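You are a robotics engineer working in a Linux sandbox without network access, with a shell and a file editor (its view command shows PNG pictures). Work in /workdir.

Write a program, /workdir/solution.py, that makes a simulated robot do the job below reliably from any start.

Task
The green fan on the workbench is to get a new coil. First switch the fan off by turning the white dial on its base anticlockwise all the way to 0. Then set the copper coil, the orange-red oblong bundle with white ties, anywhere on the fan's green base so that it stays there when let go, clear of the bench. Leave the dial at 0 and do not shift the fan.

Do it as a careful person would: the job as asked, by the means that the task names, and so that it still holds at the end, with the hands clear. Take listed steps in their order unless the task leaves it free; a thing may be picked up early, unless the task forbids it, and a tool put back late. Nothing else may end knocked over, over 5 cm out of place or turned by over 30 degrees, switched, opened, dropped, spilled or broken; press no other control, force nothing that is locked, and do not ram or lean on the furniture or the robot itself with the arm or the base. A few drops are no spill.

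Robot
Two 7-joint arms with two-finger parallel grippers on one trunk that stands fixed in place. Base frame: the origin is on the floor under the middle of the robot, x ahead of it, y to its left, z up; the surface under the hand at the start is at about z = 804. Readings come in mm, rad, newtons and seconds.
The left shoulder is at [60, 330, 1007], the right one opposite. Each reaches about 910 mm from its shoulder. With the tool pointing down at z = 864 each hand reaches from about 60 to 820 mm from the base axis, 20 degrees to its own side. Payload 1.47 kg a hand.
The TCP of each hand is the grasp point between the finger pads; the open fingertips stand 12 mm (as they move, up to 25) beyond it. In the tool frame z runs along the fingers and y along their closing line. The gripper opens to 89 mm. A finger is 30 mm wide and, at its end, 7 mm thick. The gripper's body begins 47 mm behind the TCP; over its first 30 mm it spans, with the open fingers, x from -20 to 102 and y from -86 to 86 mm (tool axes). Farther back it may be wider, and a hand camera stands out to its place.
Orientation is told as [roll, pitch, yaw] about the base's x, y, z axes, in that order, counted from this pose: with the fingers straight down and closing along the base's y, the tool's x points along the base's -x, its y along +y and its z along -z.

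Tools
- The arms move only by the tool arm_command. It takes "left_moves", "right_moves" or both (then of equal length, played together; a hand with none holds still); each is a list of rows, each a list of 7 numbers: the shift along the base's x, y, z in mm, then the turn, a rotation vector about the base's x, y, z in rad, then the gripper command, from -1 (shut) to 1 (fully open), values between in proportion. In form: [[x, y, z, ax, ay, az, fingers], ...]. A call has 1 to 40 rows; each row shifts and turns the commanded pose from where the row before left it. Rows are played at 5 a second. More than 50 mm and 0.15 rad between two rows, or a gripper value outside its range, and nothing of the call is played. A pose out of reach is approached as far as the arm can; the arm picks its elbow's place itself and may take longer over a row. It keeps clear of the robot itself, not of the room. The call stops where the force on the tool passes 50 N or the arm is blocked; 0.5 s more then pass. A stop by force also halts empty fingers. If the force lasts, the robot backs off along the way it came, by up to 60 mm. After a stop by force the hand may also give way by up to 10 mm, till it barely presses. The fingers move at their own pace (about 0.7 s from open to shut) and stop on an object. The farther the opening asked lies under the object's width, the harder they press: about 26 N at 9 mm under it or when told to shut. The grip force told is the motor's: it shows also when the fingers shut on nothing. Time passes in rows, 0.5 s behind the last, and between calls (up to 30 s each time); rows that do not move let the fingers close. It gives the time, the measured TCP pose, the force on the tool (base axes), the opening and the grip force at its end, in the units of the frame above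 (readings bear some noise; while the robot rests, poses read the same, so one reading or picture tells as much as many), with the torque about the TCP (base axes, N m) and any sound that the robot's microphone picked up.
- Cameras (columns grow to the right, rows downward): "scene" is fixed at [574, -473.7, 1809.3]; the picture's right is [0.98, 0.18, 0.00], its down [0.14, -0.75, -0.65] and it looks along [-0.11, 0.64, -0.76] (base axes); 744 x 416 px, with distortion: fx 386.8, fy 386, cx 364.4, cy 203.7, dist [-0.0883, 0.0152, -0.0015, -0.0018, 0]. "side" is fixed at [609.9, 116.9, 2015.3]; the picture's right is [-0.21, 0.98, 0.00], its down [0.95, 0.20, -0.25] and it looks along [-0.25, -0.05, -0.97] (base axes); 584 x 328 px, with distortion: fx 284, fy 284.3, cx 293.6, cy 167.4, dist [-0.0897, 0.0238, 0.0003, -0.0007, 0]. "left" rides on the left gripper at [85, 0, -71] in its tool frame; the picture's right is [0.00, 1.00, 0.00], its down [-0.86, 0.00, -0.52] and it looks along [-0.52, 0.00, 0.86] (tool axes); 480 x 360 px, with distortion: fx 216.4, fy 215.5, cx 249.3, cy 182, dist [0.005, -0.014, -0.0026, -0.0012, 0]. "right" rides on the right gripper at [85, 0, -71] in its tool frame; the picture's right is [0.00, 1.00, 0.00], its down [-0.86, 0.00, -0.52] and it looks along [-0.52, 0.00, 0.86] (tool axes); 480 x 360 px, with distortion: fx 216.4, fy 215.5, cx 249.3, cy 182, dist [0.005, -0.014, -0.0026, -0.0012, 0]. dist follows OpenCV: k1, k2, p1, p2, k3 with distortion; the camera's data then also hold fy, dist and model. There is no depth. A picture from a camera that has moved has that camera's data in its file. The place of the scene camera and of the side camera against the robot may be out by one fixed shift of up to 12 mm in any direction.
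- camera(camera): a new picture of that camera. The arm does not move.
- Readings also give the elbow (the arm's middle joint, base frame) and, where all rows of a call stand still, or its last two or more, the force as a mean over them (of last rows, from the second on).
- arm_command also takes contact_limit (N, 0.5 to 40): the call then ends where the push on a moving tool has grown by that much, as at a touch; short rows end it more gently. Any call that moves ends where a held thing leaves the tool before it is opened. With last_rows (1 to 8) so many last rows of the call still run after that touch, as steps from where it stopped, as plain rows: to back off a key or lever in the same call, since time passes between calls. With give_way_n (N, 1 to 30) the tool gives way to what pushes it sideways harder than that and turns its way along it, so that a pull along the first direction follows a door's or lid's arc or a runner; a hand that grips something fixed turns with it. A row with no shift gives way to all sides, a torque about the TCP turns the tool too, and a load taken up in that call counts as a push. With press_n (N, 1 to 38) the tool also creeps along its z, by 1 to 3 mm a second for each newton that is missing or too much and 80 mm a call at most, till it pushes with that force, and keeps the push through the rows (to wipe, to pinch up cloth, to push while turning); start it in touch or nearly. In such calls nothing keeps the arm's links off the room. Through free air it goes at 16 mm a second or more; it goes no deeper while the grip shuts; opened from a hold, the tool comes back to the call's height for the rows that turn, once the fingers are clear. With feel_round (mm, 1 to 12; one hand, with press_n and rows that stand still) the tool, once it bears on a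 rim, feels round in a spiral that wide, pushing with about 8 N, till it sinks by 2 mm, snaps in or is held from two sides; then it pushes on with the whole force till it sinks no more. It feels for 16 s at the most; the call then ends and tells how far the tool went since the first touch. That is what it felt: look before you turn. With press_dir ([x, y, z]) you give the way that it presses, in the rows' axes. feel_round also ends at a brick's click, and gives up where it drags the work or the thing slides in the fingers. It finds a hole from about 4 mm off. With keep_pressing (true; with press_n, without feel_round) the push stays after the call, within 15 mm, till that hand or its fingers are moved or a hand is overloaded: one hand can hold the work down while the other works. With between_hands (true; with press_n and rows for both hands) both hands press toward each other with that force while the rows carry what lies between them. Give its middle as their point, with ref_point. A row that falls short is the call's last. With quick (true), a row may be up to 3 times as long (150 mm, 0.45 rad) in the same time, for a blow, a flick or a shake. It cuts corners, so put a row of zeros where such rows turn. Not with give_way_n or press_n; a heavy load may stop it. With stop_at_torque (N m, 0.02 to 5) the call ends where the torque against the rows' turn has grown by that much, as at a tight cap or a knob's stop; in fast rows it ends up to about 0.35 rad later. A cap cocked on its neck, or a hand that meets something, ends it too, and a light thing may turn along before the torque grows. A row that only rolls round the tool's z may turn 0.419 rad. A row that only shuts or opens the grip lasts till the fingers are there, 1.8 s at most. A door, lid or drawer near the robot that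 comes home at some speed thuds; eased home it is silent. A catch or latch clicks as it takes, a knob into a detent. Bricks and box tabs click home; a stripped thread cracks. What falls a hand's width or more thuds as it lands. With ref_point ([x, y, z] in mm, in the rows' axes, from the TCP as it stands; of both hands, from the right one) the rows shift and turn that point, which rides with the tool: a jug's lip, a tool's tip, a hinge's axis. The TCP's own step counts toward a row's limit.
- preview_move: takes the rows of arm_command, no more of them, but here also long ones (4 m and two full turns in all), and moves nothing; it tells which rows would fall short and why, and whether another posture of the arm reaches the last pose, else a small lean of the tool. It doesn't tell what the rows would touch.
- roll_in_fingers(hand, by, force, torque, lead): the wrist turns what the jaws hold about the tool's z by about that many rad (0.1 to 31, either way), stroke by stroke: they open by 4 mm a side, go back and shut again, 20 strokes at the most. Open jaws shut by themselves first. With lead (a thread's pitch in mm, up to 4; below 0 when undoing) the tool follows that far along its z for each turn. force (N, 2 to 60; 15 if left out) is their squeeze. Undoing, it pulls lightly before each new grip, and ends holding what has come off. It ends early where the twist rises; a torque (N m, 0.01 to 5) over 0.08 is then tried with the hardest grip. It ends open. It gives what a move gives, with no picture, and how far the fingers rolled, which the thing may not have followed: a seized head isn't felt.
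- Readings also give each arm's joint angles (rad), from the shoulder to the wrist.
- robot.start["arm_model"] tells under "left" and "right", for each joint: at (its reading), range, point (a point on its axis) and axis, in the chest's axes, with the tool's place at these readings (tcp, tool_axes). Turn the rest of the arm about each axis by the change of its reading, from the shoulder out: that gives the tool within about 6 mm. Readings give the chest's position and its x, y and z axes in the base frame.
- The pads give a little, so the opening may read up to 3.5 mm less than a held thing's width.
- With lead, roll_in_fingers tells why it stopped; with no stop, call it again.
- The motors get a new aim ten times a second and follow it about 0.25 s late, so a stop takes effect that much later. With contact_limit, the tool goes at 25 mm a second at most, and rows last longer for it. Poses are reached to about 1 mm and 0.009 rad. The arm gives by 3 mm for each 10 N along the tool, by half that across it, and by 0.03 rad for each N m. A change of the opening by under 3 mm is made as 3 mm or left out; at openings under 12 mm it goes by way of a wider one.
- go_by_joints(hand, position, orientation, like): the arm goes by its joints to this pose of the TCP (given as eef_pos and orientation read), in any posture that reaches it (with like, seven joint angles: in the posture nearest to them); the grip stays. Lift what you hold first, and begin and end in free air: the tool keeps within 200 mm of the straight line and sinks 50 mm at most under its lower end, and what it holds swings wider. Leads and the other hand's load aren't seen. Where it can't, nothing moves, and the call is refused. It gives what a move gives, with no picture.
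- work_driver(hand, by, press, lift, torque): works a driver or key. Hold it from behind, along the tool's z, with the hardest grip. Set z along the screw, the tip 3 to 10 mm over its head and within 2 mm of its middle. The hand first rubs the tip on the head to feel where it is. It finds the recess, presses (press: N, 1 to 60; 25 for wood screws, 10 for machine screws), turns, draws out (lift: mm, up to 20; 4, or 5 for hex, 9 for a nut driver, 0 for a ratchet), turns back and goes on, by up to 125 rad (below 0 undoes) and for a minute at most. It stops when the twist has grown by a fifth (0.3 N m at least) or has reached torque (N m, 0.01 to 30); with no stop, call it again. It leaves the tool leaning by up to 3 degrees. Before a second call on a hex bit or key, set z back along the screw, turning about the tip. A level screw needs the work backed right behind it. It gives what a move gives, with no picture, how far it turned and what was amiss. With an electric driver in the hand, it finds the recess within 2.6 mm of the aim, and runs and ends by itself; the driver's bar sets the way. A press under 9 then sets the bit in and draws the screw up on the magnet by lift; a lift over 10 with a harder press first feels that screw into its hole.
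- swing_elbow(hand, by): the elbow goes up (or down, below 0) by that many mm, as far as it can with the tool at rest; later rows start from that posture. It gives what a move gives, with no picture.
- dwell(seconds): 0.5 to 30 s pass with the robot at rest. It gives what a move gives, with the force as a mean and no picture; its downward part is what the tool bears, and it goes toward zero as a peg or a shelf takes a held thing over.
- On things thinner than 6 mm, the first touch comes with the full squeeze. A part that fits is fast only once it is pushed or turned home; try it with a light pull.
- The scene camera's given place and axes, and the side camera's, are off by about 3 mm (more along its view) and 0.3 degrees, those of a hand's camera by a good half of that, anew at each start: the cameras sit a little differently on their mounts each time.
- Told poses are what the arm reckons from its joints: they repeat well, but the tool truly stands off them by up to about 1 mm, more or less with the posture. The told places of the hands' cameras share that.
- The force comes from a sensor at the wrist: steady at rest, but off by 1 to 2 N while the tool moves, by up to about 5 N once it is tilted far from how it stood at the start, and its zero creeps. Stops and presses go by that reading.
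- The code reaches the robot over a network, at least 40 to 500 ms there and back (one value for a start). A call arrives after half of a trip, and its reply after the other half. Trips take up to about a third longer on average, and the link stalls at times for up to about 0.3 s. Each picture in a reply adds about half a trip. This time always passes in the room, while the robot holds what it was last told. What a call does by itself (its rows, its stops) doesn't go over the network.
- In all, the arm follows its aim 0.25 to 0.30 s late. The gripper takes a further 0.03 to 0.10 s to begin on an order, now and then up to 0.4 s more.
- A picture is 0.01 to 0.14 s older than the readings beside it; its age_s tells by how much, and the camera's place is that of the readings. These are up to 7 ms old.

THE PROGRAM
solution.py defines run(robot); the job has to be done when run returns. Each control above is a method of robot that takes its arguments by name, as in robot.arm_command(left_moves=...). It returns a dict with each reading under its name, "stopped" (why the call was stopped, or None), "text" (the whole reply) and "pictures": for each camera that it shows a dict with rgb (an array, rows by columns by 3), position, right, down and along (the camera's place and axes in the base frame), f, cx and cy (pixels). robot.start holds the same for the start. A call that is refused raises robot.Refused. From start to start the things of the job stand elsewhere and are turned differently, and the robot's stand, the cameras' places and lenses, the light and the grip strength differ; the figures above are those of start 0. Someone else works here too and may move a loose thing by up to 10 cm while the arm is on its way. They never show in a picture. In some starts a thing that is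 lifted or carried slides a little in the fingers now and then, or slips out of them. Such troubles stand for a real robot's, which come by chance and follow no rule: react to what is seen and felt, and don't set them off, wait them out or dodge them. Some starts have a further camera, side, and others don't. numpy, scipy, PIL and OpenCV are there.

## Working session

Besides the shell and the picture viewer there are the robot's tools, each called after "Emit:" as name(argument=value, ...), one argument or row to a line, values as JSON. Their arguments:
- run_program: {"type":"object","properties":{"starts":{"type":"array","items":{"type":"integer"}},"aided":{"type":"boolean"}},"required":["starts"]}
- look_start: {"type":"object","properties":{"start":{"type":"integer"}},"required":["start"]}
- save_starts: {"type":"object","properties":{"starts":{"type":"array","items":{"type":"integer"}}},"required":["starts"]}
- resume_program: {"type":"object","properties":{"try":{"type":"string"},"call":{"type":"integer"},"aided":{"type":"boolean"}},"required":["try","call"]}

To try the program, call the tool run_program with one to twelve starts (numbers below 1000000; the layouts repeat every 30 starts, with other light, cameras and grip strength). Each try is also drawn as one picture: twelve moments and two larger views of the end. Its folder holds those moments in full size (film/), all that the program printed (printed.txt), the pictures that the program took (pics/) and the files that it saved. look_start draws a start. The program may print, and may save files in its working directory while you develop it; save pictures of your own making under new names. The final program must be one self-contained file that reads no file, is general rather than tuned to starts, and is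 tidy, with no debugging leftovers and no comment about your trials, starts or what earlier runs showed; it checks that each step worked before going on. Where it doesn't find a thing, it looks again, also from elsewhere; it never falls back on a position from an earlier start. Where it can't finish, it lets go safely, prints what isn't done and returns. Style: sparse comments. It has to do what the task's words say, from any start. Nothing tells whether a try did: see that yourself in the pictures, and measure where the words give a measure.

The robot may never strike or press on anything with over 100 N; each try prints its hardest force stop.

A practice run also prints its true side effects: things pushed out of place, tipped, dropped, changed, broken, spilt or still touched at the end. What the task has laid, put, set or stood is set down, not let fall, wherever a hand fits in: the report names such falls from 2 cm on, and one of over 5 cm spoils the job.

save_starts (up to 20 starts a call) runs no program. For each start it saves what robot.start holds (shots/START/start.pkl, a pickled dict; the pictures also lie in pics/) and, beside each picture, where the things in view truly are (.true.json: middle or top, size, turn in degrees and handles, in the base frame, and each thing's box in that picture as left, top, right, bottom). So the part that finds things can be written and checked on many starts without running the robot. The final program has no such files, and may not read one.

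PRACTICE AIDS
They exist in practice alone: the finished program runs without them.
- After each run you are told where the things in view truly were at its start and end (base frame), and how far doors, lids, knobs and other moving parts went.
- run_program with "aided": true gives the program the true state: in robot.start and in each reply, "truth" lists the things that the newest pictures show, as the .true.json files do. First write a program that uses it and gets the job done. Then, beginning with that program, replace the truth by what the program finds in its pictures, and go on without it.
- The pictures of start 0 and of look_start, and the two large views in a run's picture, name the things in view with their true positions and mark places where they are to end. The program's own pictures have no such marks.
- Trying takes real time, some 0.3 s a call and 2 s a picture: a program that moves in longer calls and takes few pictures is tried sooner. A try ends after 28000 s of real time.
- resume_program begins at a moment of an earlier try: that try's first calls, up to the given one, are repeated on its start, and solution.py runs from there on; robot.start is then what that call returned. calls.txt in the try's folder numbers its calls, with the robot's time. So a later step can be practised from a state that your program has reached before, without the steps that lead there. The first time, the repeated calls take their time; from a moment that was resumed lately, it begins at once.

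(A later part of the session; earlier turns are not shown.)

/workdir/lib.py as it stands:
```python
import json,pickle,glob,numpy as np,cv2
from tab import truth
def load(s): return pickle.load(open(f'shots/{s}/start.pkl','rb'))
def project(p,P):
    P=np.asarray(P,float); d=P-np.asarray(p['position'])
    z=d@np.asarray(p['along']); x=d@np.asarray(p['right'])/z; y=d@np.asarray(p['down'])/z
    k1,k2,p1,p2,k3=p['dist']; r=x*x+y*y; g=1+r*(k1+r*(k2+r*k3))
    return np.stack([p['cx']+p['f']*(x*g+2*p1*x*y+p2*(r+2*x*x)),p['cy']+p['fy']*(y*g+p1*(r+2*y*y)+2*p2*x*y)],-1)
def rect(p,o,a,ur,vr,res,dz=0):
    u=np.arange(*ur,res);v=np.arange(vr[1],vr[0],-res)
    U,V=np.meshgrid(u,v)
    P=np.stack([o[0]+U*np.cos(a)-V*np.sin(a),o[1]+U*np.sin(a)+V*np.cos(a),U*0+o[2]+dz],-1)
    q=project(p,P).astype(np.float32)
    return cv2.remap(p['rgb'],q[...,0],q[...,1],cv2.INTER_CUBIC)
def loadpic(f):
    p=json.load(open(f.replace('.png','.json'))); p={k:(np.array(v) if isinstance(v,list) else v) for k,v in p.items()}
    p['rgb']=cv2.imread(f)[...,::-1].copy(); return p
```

```bash
cd /workdir && cat p1.py
```

```text
"""Switch the green fan off at its dial, then lay the copper coil on the fan's base.

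Lengths are in mm, angles in rad. A tool pose is [x, y, z, yaw, lean_x, lean_y]: the lean is the angle
by which the wrist tips from the vertical, as a horizontal vector.
"""
from dataclasses import dataclass, replace
from itertools import product

import cv2
import numpy as np
from scipy.ndimage import map_coordinates
from scipy.optimize import least_squares
from scipy.spatial.transform import Rotation

DEG = np.pi / 180
UP = np.array([0.0, 0.0, 1.0])
BENCH_Z = 802.0
SEARCH_MIDDLE, SEARCH_HALF = (560.0, 0.0), 520.0

FINGERS_DOWN = np.diag([-1.0, 1.0, -1.0])
OPEN = 89.0
UPPER_ARM, FOREARM, WRIST_OFFSET, TOOL_LENGTH = 297.7, 351.2, 76.0, 247.0
STRETCH_RANGE = (200.0, 634.0)
CLEARANCE, DIAL_HOVER, COIL_HOVER, LIFT, CARRY = 32.0, 26.0, 80.0, 28.0, 35.0

# Fan frame: origin under the dial on the flat top of the base, x toward the column.
BASE_HEIGHT, BASE_MIDDLE, BASE_HALF = 58.0, np.array([60.0, 0.0]), np.array([172.0, 132.0])
LABEL_HALF, LABEL_TAPER, LABEL_CORNER = (47.6, 35.4), 0.031, 10.8
DISC_RADIUS, DISC_TOP, RIDGE_TOP = 17.5, 8.0, 21.0
ZERO_MARK = 60 * DEG
COLUMN_FOOT, COLUMN_AXIS, COLUMN_RADIUS = np.array([160.0, 0, 0]), np.array([0.24, 0, 0.971]), 36.0
CAGE_MIDDLE, CAGE_AXIS = np.array([155.0, -58, 476]), np.array([-0.838, -0.359, 0.410])
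SEAT = np.array([68.0, 0.0, 0.0])

COIL_HALF, COIL_CORNER = np.array([65.0, 24.5, 18.0]), 11.0


class Trouble(Exception):
    """A step did not work."""


# ---------------------------------------------------------------- geometry

def wrap(angle):
    return (angle + np.pi) % (2 * np.pi) - np.pi


def heading(angle):
    return np.stack([np.cos(angle), np.sin(angle)], -1)


def bearing(vector):
    return np.arctan2(vector[1], vector[0])


def norm(vectors):
    return np.linalg.norm(vectors, axis=-1)


def at_height(points, z):
    return np.concatenate([points, np.full(np.shape(points)[:-1] + (1,), z)], -1)


def tipped(yaw, lean=(0.0, 0.0)):
    return (Rotation.from_rotvec([-lean[1], lean[0], 0]) * Rotation.from_rotvec(yaw * UP)).as_matrix()


def tool_axes(pose):
    return tipped(pose[3], pose[4:]) @ FINGERS_DOWN


def shifted(pose, shift=(0, 0, 0), turn=0.0):
    return pose + np.r_[shift, turn, 0, 0]


def backed(pose, distance):
    return shifted(pose, -distance * tool_axes(pose)[:, 2])


@dataclass
class Fan:
    origin: np.ndarray
    yaw: float

    @property
    def bench(self):
        return self.origin[2] - BASE_HEIGHT

    def world(self, points):
        return self.origin + np.asarray(points) @ tipped(self.yaw).T

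    def local(self, points):
        return (np.asarray(points) - self.origin) @ tipped(self.yaw)

    def ground(self, points):
        """Height of the domed base, or else the bench, under the points."""
        outward = (np.abs((self.local(points)[..., :2] - BASE_MIDDLE) / BASE_HALF) ** 3).sum(-1)
        return self.bench + BASE_HEIGHT * np.sqrt(np.clip(1 - outward, 0, 1))

    def cage_distance(self, points):
        offset = self.local(points) - CAGE_MIDDLE
        ahead = offset @ CAGE_AXIS
        radial = norm(np.cross(offset, CAGE_AXIS))
        return np.minimum(np.hypot(np.maximum(radial - 150, 0), ahead),
                          np.hypot(np.maximum(radial - 60, 0), ahead - 25)) - 50

    def column_distance(self, points):
        return norm(np.cross(self.local(points) - COLUMN_FOOT, COLUMN_AXIS)) - COLUMN_RADIUS


@dataclass
class Coil:
    middle: np.ndarray
    yaw: float
    half: np.ndarray
    pitch: float = 0.0
    misfit: float = 0.0

    @property
    def axes(self):
        return tipped(self.yaw, self.pitch * heading(self.yaw))

    def corners(self, grow=0.0):
        return self.middle + np.array(list(product((-1, 1), repeat=3))) * (self.half + grow) @ self.axes.T

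    def footprint(self, grow):
        grid = np.array(list(product(np.linspace(-1, 1, 7), (-1, 0, 1), (0,))))
        return self.middle + grid * (self.half + grow) @ self.axes.T

    def lies_like(self, other, tolerance):
        swing = COIL_HALF[0] * abs(np.sin(self.yaw - other.yaw))
        return max(norm(self.middle[:2] - other.middle[:2]), swing) < tolerance


# ---------------------------------------------------------------- seeing

class Picture:
    def __init__(self, data):
        self.rgb = np.ascontiguousarray(data["rgb"], np.float32) / 255
        self.position = np.array(data["position"], float)
        self.axes = np.array([data["right"], data["down"], data["along"]], float)
        self.focal = np.array([data["f"], data.get("fy", data["f"])], float)
        self.centre = np.array([data["cx"], data["cy"]], float)
        self.dist = np.array(data.get("dist", np.zeros(5)), float)

    def pixels(self, points):
        seen = (points - self.position) @ self.axes.T
        depth = np.maximum(seen[..., 2], 1.0)
        x, y = seen[..., 0] / depth, seen[..., 1] / depth
        k1, k2, p1, p2, k3 = self.dist
        r2 = np.minimum(x * x + y * y, 2.5)
        gain = 1 + r2 * (k1 + r2 * (k2 + r2 * k3))
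        bent = np.stack([x * gain + 2 * p1 * x * y + p2 * (r2 + 2 * x * x),
                         y * gain + 2 * p2 * x * y + p1 * (r2 + 2 * y * y)], -1)
        return np.where(seen[..., 2:] > 0.2 * norm(seen)[..., None], self.centre + self.focal * bent, -1e3)

    def top_view(self, middle, half, z, step):
        """The plane at height z as seen from above: its colours and its points."""
        ticks = np.arange(-half, half + step / 2, step)
        points = at_height(np.stack(np.meshgrid(ticks, ticks), -1) + middle[:2], z)
        return cv2.remap(self.rgb, self.pixels(points).astype(np.float32), None, cv2.INTER_LINEAR), points

    def slide_to(self, points, z):
        """Move points along their lines of sight to height z."""
        rays = points - self.position
        return self.position + rays * (z - self.position[2]) / rays[..., 2:]


def disc(radius):
    return cv2.getStructuringElement(cv2.MORPH_ELLIPSE, (2 * radius + 1,) * 2)


def fan_colours(rgb):
    """Masks of the green plastic and of the yellow label, by hue relative to the plastic's own."""
    hue, saturation, value = cv2.split(cv2.cvtColor(rgb, cv2.COLOR_RGB2HSV))
    coloured = (saturation > 0.12) & (value > 0.2)
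    greenish = coloured & (saturation > 0.25) & (hue > 72) & (hue < 120)
    tint = np.median(hue[greenish]) if greenish.any() else 88.0
    return (coloured & (hue >= tint - 13) & (hue < tint + 30),
            coloured & (saturation > 0.22) & (hue < tint - 13) & (hue > tint - 40))


def spot_dial(picture, z, step=4.0):
    """The place on the plane z that is ringed by yellow and then by green, and how clearly so."""
    rgb, points = picture.top_view(SEARCH_MIDDLE, SEARCH_HALF, z, step)
    radius = np.hypot(*np.mgrid[-20:21, -20:21]) * step
    score = 1.0
    for mask, (inner, outer) in zip(fan_colours(rgb), ((58, 80), (21, 34))):
        ring = np.float32((radius >= inner) & (radius <= outer))
        score = score * cv2.filter2D(np.float32(mask), -1, ring / ring.sum(), borderType=cv2.BORDER_CONSTANT)
    peak = np.unravel_index(score.argmax(), score.shape)
    return score[peak], points[peak]


def find_fan(pictures, z):
    """Rough pose of the fan, or None."""
    spots = [(*spot_dial(picture, z), picture) for picture in pictures]
    top_score, best, _ = max(spots, key=lambda spot: spot[0])
    if top_score < 0.4:
        return None
    spots = [spot for spot in spots if spot[0] > 0.6 * top_score and norm(spot[1] - best) < 70]
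    across = [0.1 * np.outer(UP, UP)]
    for _, point, picture in spots:
        ray = (point - picture.position) / norm(point - picture.position)
        across.append(np.eye(3) - np.outer(ray, ray))
    targets = [matrix @ point for matrix, point in zip(across, [best] + [spot[1] for spot in spots])]
    origin = np.linalg.lstsq(np.vstack(across), np.concatenate(targets), rcond=None)[0]

    rim = heading(np.arange(0, 360, 5) * DEG)
    rim = BASE_HALF * np.sign(rim) * np.abs(rim) ** (2 / 3)
    rings = ((0.8, -22, 1), (0.88, -32, 1), (0.95, -42, 1), (1.05, -52, -1), (1.12, -55, -1), (1.2, -58, -1))
    outline = np.array([at_height(BASE_MIDDLE + scale * rim, height) for scale, height, _ in rings])
    fans = [Fan(origin, yaw) for yaw in np.arange(-180, 180, 2) * DEG]
    points = np.array([fan.world(outline) for fan in fans])
    score = 0.0
    for _, _, picture in spots:
        pixels = picture.pixels(points)
        green = map_coordinates(np.float32(fan_colours(picture.rgb)[0]), [pixels[..., 1], pixels[..., 0]],
                                order=1, cval=0.5)
        score = score + green.mean(-1) @ [sign for _, _, sign in rings]
    return fans[score.argmax()]


def fit_label(picture, fan):
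    """Exact pose of the fan from the outline of the dial's label in a close picture, or None."""
    rgb, points = picture.top_view(fan.origin, 85, fan.origin[2], 0.5)
    green, yellow = fan_colours(cv2.GaussianBlur(rgb, (0, 0), 1.5))
    outlines = cv2.findContours(np.uint8(yellow), cv2.RETR_EXTERNAL, cv2.CHAIN_APPROX_NONE)[0]
    if not outlines:
        return None
    columns, rows = max(outlines, key=cv2.contourArea)[:, 0].T
    beside_green = cv2.dilate(cv2.morphologyEx(np.uint8(green), cv2.MORPH_OPEN, disc(3)), disc(2))
    edge = points[rows, columns][beside_green[rows, columns] > 0]
    if len(edge) < 200:
        return None

    def off_outline(state):
        x, y, _ = Fan(state[:3], state[3]).local(picture.slide_to(edge, state[2])).T
        out = np.stack([np.abs(x) - LABEL_HALF[0], np.abs(y) - LABEL_HALF[1] - LABEL_TAPER * x], -1) + LABEL_CORNER
        return norm(np.maximum(out, 0)) + np.minimum(out.max(-1), 0) - LABEL_CORNER

    state = np.r_[fan.origin, fan.yaw]
    for scale in (3.0, 0.5):
        state = least_squares(off_outline, state, loss="cauchy", f_scale=scale, x_scale=[1, 1, 1, 0.02]).x
    if (np.abs(off_outline(state)) < 1.2).sum() < 280 or norm(state[:3] - fan.origin) > 50:
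        return None
    return Fan(state[:3], state[3])


def read_dial(picture, fan):
    """How far the dial's black pointer stands clockwise of the 0 mark, or None."""
    angles = np.arange(-90, 90, 0.5) * DEG
    along, aside = np.meshgrid(np.linspace(7.5, 13.5, 8), [-2.7, 0, 2.7])
    stripes = at_height(np.stack([along, aside], -1), RIDGE_TOP)
    pixels = picture.pixels(np.array([Fan(fan.origin, fan.yaw + angle).world(stripes) for angle in angles]))
    one_side, mark, other_side = map_coordinates(picture.rgb.mean(-1), [pixels[..., 1], pixels[..., 0]]).mean(-1).T
    contrast = np.minimum(one_side, other_side) - mark
    return ZERO_MARK - angles[contrast.argmax()] if contrast.max() > 0.04 else None


def copper(rgb):
    red, green, blue = cv2.split(cv2.GaussianBlur(rgb, (0, 0), 1.0))
    return np.uint8((red - 2 * green + blue > 0.075 * (red + green) + 0.012) & (red > 1.36 * green)
                    & (green - blue > 0.08 * (red - blue)))


def fit_coil(picture, outline, guess):
    """Fit a rounded box so that the lines of sight through the outline just graze it."""
    rays = np.stack([picture.slide_to(outline, guess.middle[2] + z) for z in np.arange(-45, 46, 3.0)])

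    def posed(state):
        return replace(guess, middle=state[:3], yaw=state[3], pitch=state[4])

    def off_surface(state):
        out = np.abs((rays - state[:3]) @ posed(state).axes) - guess.half + COIL_CORNER
        gaps = (norm(np.maximum(out, 0)) + np.minimum(out.max(-1), 0) - COIL_CORNER).min(0)
        return np.r_[gaps, np.repeat([(state[2] - guess.middle[2]) / 25, state[4] / 0.8], 4)]

    state = least_squares(off_surface, np.r_[guess.middle, guess.yaw, 0.0], loss="soft_l1", max_nfev=30,
                          x_scale=[1, 1, 3, 0.02, 0.1]).x
    return replace(posed(state), misfit=np.sqrt(np.mean(off_surface(state) ** 2)))


def settled(coil, picture, fan):
    """Size alone tells distance poorly, so take the coil's height mainly from what it lies on."""
    ground = fan.ground(coil.middle + np.outer(np.linspace(-1, 1, 7), coil.half[0] * coil.axes[:, 0]))
    rest = (ground + ground[::-1]).max() / 2 + coil.half[2]
    on_fan = ground.max() > fan.bench
    z = np.clip(coil.middle[2], rest - 4 * on_fan, rest + 10 * on_fan)
    return replace(coil, middle=picture.slide_to(coil.middle, z), pitch=coil.pitch * on_fan)


def find_coil(picture, fan, middle=SEARCH_MIDDLE, half=SEARCH_HALF, step=2.0, held_at=None):
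    """The copper-coloured patch that best fits the coil's shape, lying or held at a height, or None."""
    rgb, points = picture.top_view(middle, half, held_at or fan.bench + COIL_HALF[2], step)
    mask = cv2.morphologyEx(cv2.medianBlur(copper(rgb), 5), cv2.MORPH_CLOSE, disc(round(8 / step)))
    cv2.drawContours(mask, cv2.findContours(mask, cv2.RETR_EXTERNAL, cv2.CHAIN_APPROX_NONE)[0], -1, 1, -1)
    mask = cv2.morphologyEx(mask, cv2.MORPH_OPEN, disc(round(6 / step)))
    rows, columns = picture.rgb.shape[:2]
    found = []
    for contour in cv2.findContours(mask, cv2.RETR_EXTERNAL, cv2.CHAIN_APPROX_NONE)[0]:
        if not 3500 < cv2.contourArea(contour) * step ** 2 < 25000:
            continue
        outline = points[contour[:, 0, 1], contour[:, 0, 0]][::max(1, len(contour) // 80)]
        centre, size, angle = cv2.minAreaRect(np.float32(outline[:, :2]))
        pixels = picture.pixels(outline)
        uncut = np.all((pixels > 4) & (pixels < [columns - 5, rows - 32]), -1)
        if uncut.mean() < 0.6:
            continue
        for shape, handicap in ((COIL_HALF, 0.0), (COIL_HALF[[0, 2, 1]], 0.5)):
            coil = Coil(np.r_[centre, outline[0, 2]], (angle + 90 * (size[0] < size[1])) * DEG, shape)
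            for _ in range(0 if held_at else 3):
                coil.middle = picture.slide_to(coil.middle, fan.ground(coil.middle) + shape[2])
            coil = fit_coil(picture, outline[uncut], coil)
            found.append((coil.misfit + handicap, coil))
    misfit, coil = min(found, key=lambda entry: entry[0], default=(np.inf, None))
    if misfit > 5.5:
        return None
    return coil if held_at else settled(coil, picture, fan)


def best_coil(pictures, fan):
    coils = filter(None, (find_coil(picture, fan) for picture in pictures))
    return min(coils, key=lambda coil: coil.misfit, default=None)


# ---------------------------------------------------------------- planning

def wrist_point(shoulder, pose):
    axis = tool_axes(pose)[:, 2]
    flange = pose[:3] - TOOL_LENGTH * axis
    inward = shoulder - flange - axis * ((shoulder - flange) @ axis)
    return flange + WRIST_OFFSET * inward / max(norm(inward), 1e-6)


def in_reach(shoulder, pose):
    return STRETCH_RANGE[0] < norm(wrist_point(shoulder, pose) - shoulder) < STRETCH_RANGE[1]


def clearance(shoulder, pose, fan):
    """Free room between the arm, elbow up, and the fan's cage and column."""
    axes = tool_axes(pose)
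    wrist = wrist_point(shoulder, pose)
    stretch = norm(shoulder - wrist)
    inward = (shoulder - wrist) / stretch
    upward = UP - inward * inward[2]
    bend = np.arccos(np.clip((FOREARM ** 2 + stretch ** 2 - UPPER_ARM ** 2) / (2 * FOREARM * stretch), -1, 1))
    forearm = np.cos(bend) * inward + np.sin(bend) * upward / max(norm(upward), 1e-6)
    centres = np.vstack([pose[:3] - np.outer([130, 170, 210, 250], axes[:, 2]),
                         pose[:3] + axes @ [85, 0, -75],
                         wrist + np.outer([0, 80, 160, 240], forearm)])
    radii = np.array([48] * 4 + [32] + [65] * 4)
    return (np.minimum(fan.cage_distance(centres), fan.column_distance(centres)) - radii).min()


def workable(shoulder, fan, *poses):
    return all(in_reach(shoulder, pose) and clearance(shoulder, pose, fan) > CLEARANCE for pose in poses)


def bent_clear(shoulder, fan, path):
    """The path, bowed away from the fan's cage as far as the arm needs."""
    needed = min(CLEARANCE, clearance(shoulder, path[0], fan), clearance(shoulder, path[-1], fan)) - 6
    bow = np.outer(np.sin(np.linspace(0, np.pi, len(path))), np.r_[-heading(fan.yaw), 0, 0, 0, 0])
    for depth in range(0, 200, 20):
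        if all(clearance(shoulder, pose, fan) > needed for pose in path + depth * bow):
            return path + depth * bow
    raise Trouble("there is no free way past the fan's cage")


def twist(shoulder, pose):
    """About how far the wrist's last joint stands from the middle of its range."""
    return wrap(pose[3] - bearing(pose[:3] - shoulder) - np.pi)


def dial_pose(fan, yaw, lean):
    """Fingertips just clear of the dial's disc, either side of its ridge."""
    tips = DISC_TOP + 2 + DISC_RADIUS * np.tan(norm(lean))
    hold = (tips + RIDGE_TOP) / 2
    return backed(np.r_[fan.origin + hold * UP, yaw, lean], 25 - (hold - tips) / np.cos(norm(lean)))


def plan_dial(arms, fan):
    """The arm and the least lean that reach the dial from under the cage, or None."""
    options = []
    for arm in arms:
        for angle in np.arange(4, 28) * DEG:
            poses = [dial_pose(fan, fan.yaw, angle * way) for way in heading(np.arange(0, 360, 10) * DEG)]
            poses = [pose for pose in poses if workable(arm.shoulder, fan, pose, backed(pose, DIAL_HOVER))]
            if poses:
                pose = max(poses, key=lambda pose: clearance(arm.shoulder, pose, fan))
                options.append((angle - 1.2 * DEG * arm.side, arm, pose[4:]))
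                break
    return min(options, key=lambda option: option[0])[1:] if options else None


def coil_pose(middle, yaw, lean):
    """Pads on the coil's flanks, the wrist leaning along its length."""
    return backed(np.r_[middle + UP, yaw, lean * heading(yaw)], 14)


def plan_seat(shoulder, fan, lean):
    """The yaw at which a coil held with this lean can be laid between dial and column, or None."""
    for skew, side in product((20, 25, 15, 30, 10, 0, -10, -20), (1, -1)):
        yaw = fan.yaw + side * (90 + skew) * DEG
        pose = coil_pose(fan.world(SEAT) + COIL_HALF[2] * UP, yaw, lean)
        if abs(twist(shoulder, pose)) < 110 * DEG and workable(shoulder, fan, pose, shifted(pose, CARRY * UP)):
            return yaw
    return None


def plan_grasps(arms, fan, coil):
    """Ways to take the coil as (arm, yaw, lean, yaw to seat it or None), best first."""
    options = []
    for arm, lean in product(arms, np.arange(0, 50, 5) * DEG):
        seat_yaw = plan_seat(arm.shoulder, fan, lean)
        for yaw in (coil.yaw, coil.yaw + np.pi):
            pose = coil_pose(coil.middle, yaw, lean)
            turn = abs(twist(arm.shoulder, pose))
            if turn < 110 * DEG and workable(arm.shoulder, fan, pose, backed(pose, COIL_HOVER)):
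                room = min(clearance(arm.shoulder, backed(pose, COIL_HOVER), fan), 120)
                cost = 20 * (seat_yaw is None) - 2 * arm.side + 3 * abs(lean - 30 * DEG) + 0.5 * turn - room / 100
                options.append((cost, arm, yaw, lean, seat_yaw))
    return [option[1:] for option in sorted(options, key=lambda option: option[0])]


def plan_stopover(arms, arm, fan, lean, home):
    """Place and yaw near the coil's first place at which to put it down for a better grasp, or None."""
    toward_fan = at_height(heading(bearing(fan.origin - home.middle)), 0.0)
    choices = product(range(0, 120, 30), np.arange(-90, 91, 15) * DEG, (0, np.pi))
    for shift, turn, flip in sorted(choices, key=lambda choice: choice[0] + COIL_HALF[0] * abs(choice[1])):
        coil = replace(home, middle=home.middle + shift * toward_fan, yaw=home.yaw + turn + flip)
        pose = coil_pose(coil.middle, coil.yaw, lean)
        if (fan.ground(coil.footprint(30)).max() == fan.bench and abs(twist(arm.shoulder, pose)) < 125 * DEG
                and workable(arm.shoulder, fan, pose, backed(pose, COIL_HOVER))
                and any(grasp[3] is not None for grasp in plan_grasps(arms, fan, coil))):
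            return at_height(coil.middle[:2], fan.bench), coil.yaw
    return None
```

```bash
cd /workdir && cat p2.py dbg.py && cat show.py runpics.py
```

```text
# ---------------------------------------------------------------- moving

class Arm:
    def __init__(self, robot, name):
        self.robot, self.name = robot, name
        self.side = 1 if name == "left" else -1
        self.state = robot.start
        joint = np.array(robot.start["arm_model"][name]["point"][0])
        self.shoulder = np.array(robot.start["chest position"]) + joint @ np.array(robot.start["chest axes"])
        self.opening = OPEN

    def reading(self, key):
        return np.array(self.state[f"{self.name}_{key}"], float)

    @property
    def pose(self):
        """The measured pose, its yaw wound the way the last joint is."""
        position = self.reading("eef_pos")
        turn = Rotation.from_euler("xyz", self.reading("orientation")).as_matrix()
        lean = np.arctan2(norm(turn[:2, 2]), turn[2, 2]) * heading(bearing(turn[:, 2]))
        yaw = bearing((tipped(0.0, lean).T @ turn)[:, 0])
        wound = bearing(position - self.shoulder) + np.pi + self.side * self.reading("joint angles")[6]
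        return np.r_[position, wound + wrap(yaw - wound), lean]

    def unwound(self, pose):
        return np.r_[pose[:3], bearing(pose[:3] - self.shoulder) + np.pi + twist(self.shoulder, pose), pose[4:]]

    def rows(self, goals, step=35.0, turn=0.13):
        poses = [self.pose]
        for goal in goals:
            change = goal - poses[-1]
            count = int(max(norm(change[:3]) / step, (abs(change[3]) + norm(change[4:])) / turn)) + 1
            poses.extend(np.linspace(poses[-1], goal, count + 1)[1:])
        return [np.r_[b[:3] - a[:3], Rotation.from_matrix(tool_axes(b) @ tool_axes(a).T).as_rotvec(),
                      2 * self.opening / OPEN - 1].tolist() for a, b in zip(poses, poses[1:])]

    def play(self, rows, **limits):
        for first in range(0, len(rows), 40):
            self.state = self.robot.arm_command(**{f"{self.name}_moves": rows[first:first + 40]}, **limits)
            if self.state["stopped"]:
                break
        return self.state["stopped"]

    def feel(self, goal, step=35.0, turn=0.13, **limits):
        """Move until the goal or a touch; tells whether there was a touch."""
        return bool(self.play(self.rows([goal], step, turn), **limits))

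    def move(self, *goals, step=35.0, **limits):
        stopped = self.play(self.rows(goals, step), **limits)
        if stopped or norm(self.pose[:3] - goals[-1][:3]) > 12:
            raise Trouble(stopped or f"the {self.name} hand fell short of its goal")

    def can_move(self, *goals):
        reply = self.robot.preview_move(**{f"{self.name}_moves": self.rows(goals, 100.0, 0.4)})
        return "fall short" not in reply["text"]

    def grip(self, opening):
        self.opening = float(np.clip(opening, 0, OPEN))
        self.play([[0.0] * 6 + [2 * self.opening / OPEN - 1]] * 2)

    def holds_coil(self):
        return self.opening == 0 and 28 < self.reading("width") < 58

    def raise_elbow(self):
        try:
            self.state = self.robot.swing_elbow(hand=self.name, by=120)
        except self.robot.Refused:
            pass

    def lookout(self, inward, radius):
        """A pose high over the arm's own side, clear of the other arm's work."""
        pose = self.pose
        winding = np.sign(pose[3] - bearing(pose[:3] - self.shoulder) - np.pi)
        way = -self.side * inward
        return np.r_[self.shoulder + at_height(radius * heading(way), 310.0), way + np.pi + winding * 150 * DEG, 0, 0]


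# ---------------------------------------------------------------- the job

class Job:
    def __init__(self, robot):
        self.robot = robot
        self.arms = [Arm(robot, "left"), Arm(robot, "right")]
        self.arm = None
        self.fan = None
        self.coil_home = None
        self.dial_at_zero = False
        self.coil_laid = False
        self.coil_seated = False

    def look(self, camera=None):
        camera = camera or self.arm.name
        return Picture(self.robot.camera(camera=camera)["pictures"][camera])

    def search(self, find, name):
        """Try all cameras; if that fails, look again from other places."""
        for view in (None, None, (0, 210), (25 * DEG, 240), (45 * DEG, 280)):
            if view:
                self.use(None)
                for arm in self.arms:
                    self.travel(arm, arm.lookout(*view))
            found = find([self.look(camera) for camera in self.robot.start["pictures"]])
            if found:
                return found
        raise Trouble(f"the {name} is not to be seen")

    def route(self, arm, goal):
        """Poses that lead to the goal clear of the fan's cage, or None."""
        start, goal = arm.pose, arm.unwound(goal)
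        if self.fan is None:
            return [goal]
        count = int(max(norm(goal[:3] - start[:3]) / 30, abs(goal[3] - start[3]) / 0.24)) + 2
        try:
            return list(bent_clear(arm.shoulder, self.fan, np.linspace(start, goal, count))[1:])
        except Trouble:
            return None

    def travel(self, arm, goal):
        route = self.route(arm, goal)
        if route is None:
            raise Trouble("there is no free way past the fan's cage")
        arm.move(*route)

    def use(self, arm):
        """Work with this arm from now on, with the other one out of its way."""
        if arm is not self.arm:
            for other in [self.arm] if self.arm else self.arms:
                if other is not arm:
                    self.travel(other, other.lookout(0, 210))
            self.arm = arm

    def overlook_fan(self):
        way = bearing(self.fan.origin - self.arm.shoulder)
        yaw = way + self.arm.side * 25 * DEG
        pose = np.r_[self.fan.origin + at_height(-105 * heading(yaw), 130.0), yaw, 0, 0]
        while norm(wrist_point(self.arm.shoulder, pose) - self.arm.shoulder) > STRETCH_RANGE[1] - 20:
            pose[:2] -= 10 * heading(way)
        self.travel(self.arm, pose)

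    def measure_fan(self):
        """The fan's pose and the dial's setting from a close picture; None for what cannot be made out."""
        picture = self.look()
        rough = find_fan([picture], self.fan.origin[2])
        if rough and norm(rough.origin - self.fan.origin) < 30:
            rough.yaw = self.fan.yaw
        fan = (rough and fit_label(picture, rough)) or fit_label(picture, self.fan)
        return fan, fan and read_dial(picture, fan)

    def spot_fan(self, pictures):
        fan = find_fan(pictures, BENCH_Z + BASE_HEIGHT)
        if fan and not self.coil_home:
            self.coil_home = best_coil(pictures, fan)
        return fan

    def approach_dial(self):
        """Locate the fan, first from afar and then from near, and choose how to lean over its dial."""
        self.fan = self.search(self.spot_fan, "fan")
        plan = plan_dial(self.arms, self.fan)
        if plan is None:
            raise Trouble("the dial is out of reach")
        self.use(plan[0])
        self.overlook_fan()
        self.arm.raise_elbow()
        fan, setting = self.measure_fan()
        self.fan = fan or self.fan
        return (plan_dial([self.arm], self.fan) or plan)[1], 80 * DEG if setting is None else setting

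    def centre_on_dial(self, yaws, lean):
        """Two pictures with the hand rolled between them cancel the error of the camera's mount."""
        fans, settings, equations = [], [], []
        for yaw in yaws:
            hover = backed(dial_pose(self.fan, yaw, lean), DIAL_HOVER)
            self.travel(self.arm, hover)
            fan, setting = self.measure_fan()
            if fan is None:
                raise Trouble("the dial's label cannot be made out")
            self.fan = fan
            fans.append(fan)
            settings += [] if setting is None else [setting]
            equations.append(np.hstack([np.eye(3), tool_axes(hover)[:, :2]]))
        if not settings or norm(fans[0].origin - fans[1].origin) > 12:
            raise Trouble("the pictures of the dial do not agree")
        solved = np.linalg.lstsq(np.vstack(equations), np.concatenate([fan.origin for fan in fans]), rcond=None)[0]
        self.fan = Fan(solved[:3], fans[0].yaw + wrap(fans[1].yaw - fans[0].yaw) / 2)
        return np.mean(settings)

    def switch_off(self):
        lean, setting = self.approach_dial()
        arm = self.arm
        sweep = max(setting, 70 * DEG)
        halfway = dial_pose(self.fan, self.fan.yaw + ZERO_MARK - sweep / 2, lean)
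        flip = np.pi * (abs(twist(arm.shoulder, halfway)) + sweep / 2 > 155 * DEG)
        last_yaw = self.fan.yaw + ZERO_MARK + flip
        setting = self.centre_on_dial((last_yaw, last_yaw - sweep), lean)

        hold = arm.unwound(dial_pose(self.fan, self.fan.yaw + ZERO_MARK + flip - setting, lean))
        arm.move(backed(hold, DIAL_HOVER))
        arm.grip(20)
        arm.move(backed(hold, 22))
        touched = arm.feel(backed(hold, -14), step=1.2, contact_limit=3)
        short = (hold[:3] - arm.pose[:3]) @ tool_axes(hold)[:, 2]
        if not touched or short > 6:
            raise Trouble("the fingers did not get down beside the dial's ridge")
        rise = (short + 2 + 3 * np.sin(norm(lean))) * -tool_axes(hold)[:, 2]
        self.fan.origin += rise
        hold = shifted(hold, rise)
        arm.move(hold)

        # The jaws keep some play round the ridge, so that they cannot drag the fan.
        arm.grip(13)
        if arm.feel(shifted(hold, turn=setting - 4 * DEG), turn=3 * DEG, contact_limit=7, stop_at_torque=0.3):
            raise Trouble("the dial stuck before 0")
        arm.feel(shifted(hold, turn=setting + 9 * DEG), turn=0.6 * DEG, contact_limit=4, stop_at_torque=0.08)
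        arm.grip(22)
        arm.move(backed(shifted(hold, turn=setting), DIAL_HOVER + 4))
        arm.grip(OPEN)
        _, setting = self.measure_fan()
        self.overlook_fan()
        if setting is None:
            _, setting = self.measure_fan()
        if setting is None or abs(setting) > 9 * DEG:
            raise Trouble("the dial's pointer is not seen at 0")
        self.dial_at_zero = True

    def search_coil(self):
        return self.search(lambda pictures: best_coil(pictures, self.fan), "coil")

    def measure_coil(self, held_at=None):
        return find_coil(self.look(), self.fan, self.arm.pose, 240, 1.0, held_at)

    def hover_over(self, coil):
        for arm, yaw, lean, seat_yaw in plan_grasps(self.arms, self.fan, coil):
            grasp = arm.unwound(coil_pose(coil.middle, yaw, lean))
            hover = backed(grasp, COIL_HOVER)
            self.use(arm)
            route = self.route(arm, hover)
            if route and arm.can_move(*route, grasp):
                arm.move(*route)
                if norm(arm.pose[:3] - hover[:3]) > 2:
                    arm.move(hover)
                return grasp, seat_yaw
        raise Trouble("the coil is out of reach")

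    def reach_round_coil(self):
        """Bring the open fingers down either side of the coil, following it if it has been moved."""
        coil = None
        for _ in range(6):
            aim = coil or self.search_coil()
            grasp, seat_yaw = self.hover_over(aim)
            coil = self.measure_coil()
            if coil and coil.lies_like(aim, 4):
                break
        else:
            raise Trouble("the coil is not where the cameras put it")
        arm = self.arm
        self.coil_home = self.coil_home or coil
        grasp = arm.unwound(coil_pose(coil.middle, grasp[3] + wrap(2 * (coil.yaw - grasp[3])) / 2, norm(grasp[4:])))
        cramped = self.fan.ground(coil.middle + np.outer([-45, 45], coil.axes[:, 1])).max() > self.fan.bench
        arm.grip(2 * coil.half[1] + (12 if cramped else 20))
        if arm.feel(grasp, step=4, contact_limit=4):
            arm.move(backed(arm.pose, 4))
        seen = self.measure_coil(coil.middle[2])
        if arm.pose[2] - grasp[2] > 29 or not (seen and seen.lies_like(coil, 12)):
            raise Trouble("the coil is not between the fingers")
        return coil, seen, seat_yaw if arm.pose[2] - grasp[2] < 15 else None

    def check_hold(self):
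        if not self.arm.holds_coil():
            raise Trouble("the coil is not in the fingers")

    def lift_coil(self, coil, seen):
        """Grip and lift the coil, and check by weight and by sight that it came along."""
        arm = self.arm
        unloaded = arm.reading("wrist_force")[2]
        arm.grip(0)
        self.check_hold()
        arm.move(shifted(arm.pose, LIFT * UP), step=10)
        self.check_hold()
        held = self.measure_coil(coil.middle[2] + LIFT)
        sag = held and seen.middle[2] + LIFT - held.middle[2]
        if held is None or sag > 12 or unloaded - arm.reading("wrist_force")[2] < 0.8:
            raise Trouble("the coil slid in the fingers")
        return replace(coil, middle=coil.middle + (LIFT - max(sag - 3, 0)) * UP)

    def lay_coil(self, coil, place, yaw):
        """Carry the held coil low over the ground, lower it until it bears and let go."""
        arm, start = self.arm, self.arm.pose
        laid = arm.unwound(coil_pose(place + coil.half[2] * UP, yaw, norm(start[4:])))
        hang = start[2] - coil.corners()[:, 2].min()
        count = int(max(norm(laid[:2] - start[:2]) / 16, abs(laid[3] - start[3]) / 0.07)) + 2
        path = np.linspace(start, laid, count)[1:]
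        for pose, middle in zip(path, np.linspace(coil.middle, place, count)[1:]):
            pose[2] = self.fan.ground(Coil(middle, pose[3], coil.half).footprint(25)).max() + CARRY + hang
        arm.move(*bent_clear(arm.shoulder, self.fan, path), step=20)
        self.check_hold()
        touched = arm.feel(shifted(laid, -12 * UP), step=2.5, contact_limit=4)
        self.check_hold()
        if touched and arm.pose[2] > laid[2] + 4:
            # One end bears first if the coil hangs askew; a firmer push lays it flat.
            arm.feel(shifted(laid, -12 * UP), step=1, contact_limit=11)
            self.check_hold()
        if not touched:
            raise Trouble("the coil found no support")
        arm.grip(arm.reading("width") + 13)
        arm.move(backed(arm.pose, 70), step=12)
        arm.grip(OPEN)

    def seat_coil(self):
        self.coil_laid = self.coil_seated = False
        coil, seen, seat_yaw = self.reach_round_coil()
        target = self.fan.world(SEAT), seat_yaw
        if seat_yaw is None:
            target = plan_stopover(self.arms, self.arm, self.fan, norm(self.arm.pose[4:]), self.coil_home)
            if target is None:
                raise Trouble("no grasp lets the coil be laid on the base")
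        self.lay_coil(self.lift_coil(coil, seen), *target)
        self.coil_laid = seat_yaw is not None

    def let_go(self):
        """Set down whatever is held, then draw the hand out."""
        arm = self.arm
        if arm is None or arm.opening == OPEN:
            return
        if arm.holds_coil():
            arm.feel(shifted(arm.pose, (self.fan.bench + 26 - arm.pose[2]) * UP), step=3, contact_limit=4)
        if arm.opening < 20:
            arm.grip(arm.reading("width") + 12)
        arm.feel(backed(arm.pose, 55), step=12)
        arm.grip(OPEN)

    def inspect(self):
        """See where the fan stands, whether its dial is still at 0 and whether the coil lies on its flat top."""
        self.overlook_fan()
        fan, setting = self.measure_fan()
        if fan and norm(fan.origin[:2] - self.fan.origin[:2]) > 18:
            self.fan = Fan(at_height(fan.origin[:2], self.fan.origin[2]), fan.yaw)
        if setting is not None and abs(setting) > 15 * DEG:
            self.dial_at_zero = False
        coil = (self.coil_laid and self.measure_coil()) or self.search_coil()
        self.coil_seated = bool(np.all(np.abs(self.fan.local(coil.middle) - SEAT)[:2] < [30, 35]))

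    def attempt(self, *steps):
        try:
            for step in steps:
                step()
        except (Trouble, self.robot.Refused) as trouble:
            print(f"Setback: {trouble}")

    def run(self):
        try:
            for _ in range(12):
                if not self.dial_at_zero:
                    self.attempt(self.let_go, self.switch_off)
                if self.dial_at_zero:
                    self.attempt(self.let_go, self.seat_coil)
                    self.attempt(self.let_go, self.inspect)
                if self.dial_at_zero and self.coil_laid and self.coil_seated:
                    break
        finally:
            self.attempt(self.let_go, lambda: self.use(None))
            print("The dial is at 0." if self.dial_at_zero else "Not done: the dial is not at 0.")
            print("The coil lies on the fan's base." if self.coil_seated else "Not done: the coil is not on the base.")


def run(robot):
    Job(robot).run()


import pickle, time, inspect as _insp
class Spy:
    def __init__(s, robot):
        s._r = robot; s.start = robot.start; s.Refused = robot.Refused
        s.log = [dict(fn='start', where=[], kw={}, out={k: v for k, v in robot.start.items() if k != 'pictures'})]
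    def __getattr__(s, n):
        def f(**kw):
            where = [fr.function for fr in _insp.stack(0)[1:9]]
            try:
                out = getattr(s._r, n)(**kw)
            except s.Refused as e:
                s.log.append(dict(fn=n, where=where, kw=kw, out={'stopped': 'REFUSED ' + str(e), 'text': ''})); raise
            job = getattr(s, 'job')
            s.log.append(dict(fn=n, where=where, kw=kw, out={k: v for k, v in out.items() if k != 'pictures'},
                              fan=job.fan and (job.fan.origin.tolist(), float(job.fan.yaw))))
            return out
        return f
def run(robot):
    spy = Spy(robot); spy.job = Job(spy)
    try:
        spy.job.run()
    finally:
        pickle.dump(spy.log, open('log.pkl', 'wb'))
import pickle,sys,numpy as np
np.set_printoptions(suppress=True,precision=1,linewidth=200)
L=pickle.load(open(f'runs/{sys.argv[1]}/log.pkl','rb'));a,b=int(sys.argv[2]),int(sys.argv[3])
def c(v): return ','.join(f'{x:g}' for x in v)
for i,e in enumerate(L):
    if not a<=i<=b: continue
    o=e['out'];w=[x for x in e['where'] if x not in('play','run','<listcomp>','travel','look')][:2]
    T={t['name']:t for t in o.get('truth',[])};C=T.get('copper coil');D=T.get('fan speed dial')
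    s=f"{i} {'<'.join(w)}"
    h='left' if 'left_moves' in e['kw'] or e['kw'].get('hand')=='left' else 'right'
    if 'clock' in o: s+=f" {h[0]} t{o['clock']} n{len(e['kw'].get(h+'_moves',[]))} p{c(np.round(o[h+'_eef_pos']))} F{c(o[h+'_wrist_force'])} Tz{o[h+'_wrist_torque'][2]} w{o[h+'_width']}/{o[h+'_grip_force']:.0f}"
    if 'switch_off' in e['where']:
        if D: s+=f" dial {D['now']}"
    elif C: s+=f" coil {c(C['centre'])} y{C['yaw']:g} t{C['tilt']}"
    print(s,o.get('heard',''),(o['stopped'] or '')[11:55])
import pickle,glob,os
from lib import loadpic
def runpics(r):
    L=pickle.load(open(f'{r}/log.pkl','rb'));fs=[f for f in sorted(glob.glob(f'{r}/pics/*.png')) if not os.path.basename(f).startswith('000')]
    cs=[(i,e) for i,e in enumerate(L) if e['fn']=='camera']
    return [(i,e,f) for (i,e),f in zip(cs,fs[-len(cs):])]
```

```bash
cd /workdir && ls runs; python3 show.py 009_start20 28 75
```

```text
003_start0
007_start0
008_start23
008_start34
008_start51
009_start12
009_start20
009_start23
009_start26
28 search<search_coil coil 486,-205,825 y-172 t0  
29 search<search_coil coil 486,-205,825 y-172 t0  
30 can_move<hover_over coil 486,-205,825 y-172 t0  
31 move<hover_over l t54.0 n18 p478,-160,908 F-0.2,-0.6,-0.6 Tz0.02 w88.7/0 coil 486,-205,825 y-172 t0  
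32 measure_coil<reach_round_coil coil 486,-205,825 y-172 t0  
33 grip<reach_round_coil l t55.7 n2 p478,-160,908 F-0.1,-0.7,-0.3 Tz0.01 w68.7/0 coil 486,-205,825 y-172 t0  
34 feel<reach_round_coil l t60.5 n20 p488,-198,840 F-0.1,-0.5,-0.4 Tz0.02 w68.7/0 coil 486,-205,825 y-172 t0  
35 measure_coil<reach_round_coil coil 486,-205,825 y-172 t0  
36 grip<lift_coil l t62.4 n2 p488,-198,840 F0.7,-0.9,-0.5 Tz0.04 w47.9/28 coil 488,-205,826 y-172 t0  
37 move<lift_coil l t63.7 n3 p488,-198,867 F0,-0.8,-3.4 Tz0.0 w47.9/28 coil 488,-205,852 y-172 t0  
38 measure_coil<lift_coil coil 489,-205,853 y-172 t0  
39 feel<let_go l t67.1 n11 p488,-198,840 F-0.2,-0.9,-2.3 Tz0.03 w47.9/28 coil 488,-205,826 y-172 t0  row 11 (left hand): the force on the tool ch
40 grip<let_go l t68.4 n2 p488,-198,840 F-0.1,-0.7,-0.2 Tz0.01 w59.5/0 coil 488,-205,825 y-173 t0  
41 feel<let_go l t70.1 n5 p484,-171,888 F-0.2,-1,-0.2 Tz0.02 w59.5/0 coil 488,-205,825 y-173 t0  
42 grip<let_go l t71.7 n2 p485,-170,887 F-0.4,-1,-0.3 Tz0.03 w88.4/0 coil 488,-205,825 y-173 t0  
43 move<overlook_fan l t76.4 n20 p416,80,995 F-0.3,-0.7,0.3 Tz0.0 w88.4/0 coil 488,-205,825 y-173 t0  
44 measure_fan<inspect coil 488,-205,825 y-173 t0  
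45 search<search_coil coil 488,-205,825 y-173 t0  
46 search<search_coil coil 488,-205,825 y-173 t0  
47 search<search_coil coil 488,-205,825 y-173 t0  
48 search<search_coil coil 488,-205,825 y-173 t0  
49 search<search_coil coil 488,-205,825 y-173 t0  
50 search<search_coil coil 488,-205,825 y-173 t0  
51 search<search_coil coil 488,-205,825 y-173 t0  
52 search<search_coil coil 488,-205,825 y-173 t0  
53 can_move<hover_over coil 488,-205,825 y-173 t0  
54 move<hover_over l t84.4 n18 p474,-166,909 F-0.4,-0.4,-0.4 Tz0.03 w88.4/0 coil 488,-205,825 y-173 t0  
55 measure_coil<reach_round_coil coil 488,-205,825 y-173 t0  
56 can_move<hover_over coil 488,-205,825 y-173 t0  
57 move<hover_over l t86.1 n1 p484,-158,909 F-0.2,-0.5,-0.5 Tz0.03 w88.4/0 coil 488,-205,825 y-173 t0  
58 measure_coil<reach_round_coil coil 488,-205,825 y-173 t0  
59 grip<reach_round_coil l t87.8 n2 p484,-158,909 F-0.2,-0.9,-0.2 Tz0.02 w68.3/0 coil 488,-205,825 y-173 t0  
60 feel<reach_round_coil l t92.7 n21 p490,-198,840 F-0.1,-0.8,0.1 Tz0.02 w68.3/0 coil 488,-205,825 y-173 t0  
61 measure_coil<reach_round_coil coil 488,-205,825 y-173 t0  
62 grip<lift_coil l t95.3 n2 p491,-197,840 F0,-1.5,-0.4 Tz0.07 w47.9/28 coil 492,-204,826 y-172 t0  
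63 move<lift_coil l t96.7 n3 p490,-198,869 F-1.3,-0.3,1 Tz0.01 w48.3/2 coil 491,-205,825 y-172 t0  
64 measure_coil<lift_coil coil 491,-205,826 y-172 t0  
65 feel<let_go l t98.3 n12 p490,-198,869 F0.2,-1.2,-1.4 Tz0.01 w47.9/28 coil 491,-205,826 y-172 t0  row 3 (left hand): the force on the tool cha
66 grip<let_go l t99.6 n2 p490,-198,869 F-0.2,-0.8,-0.4 Tz0.01 w59.5/0 coil 491,-205,825 y-172 t0  
67 feel<let_go l t101.3 n5 p486,-170,916 F-0.1,-0.9,-0.4 Tz0.01 w59.5/0 coil 491,-205,825 y-172 t0  
68 grip<let_go l t102.8 n2 p486,-170,917 F-0.2,-0.9,-0.3 Tz0.02 w88.4/0 coil 491,-205,825 y-172 t0  
69 move<overlook_fan l t107.6 n20 p417,79,996 F-0.4,-0.3,-0.2 Tz0.01 w88.4/0 coil 491,-205,825 y-172 t0  
70 measure_fan<inspect coil 491,-205,825 y-172 t0  
71 search<search_coil coil 491,-205,825 y-172 t0  
72 search<search_coil coil 491,-205,825 y-172 t0  
73 search<search_coil coil 491,-205,825 y-172 t0  
74 search<search_coil coil 491,-205,825 y-172 t0  
75 search<search_coil coil 491,-205,825 y-172 t0  
```

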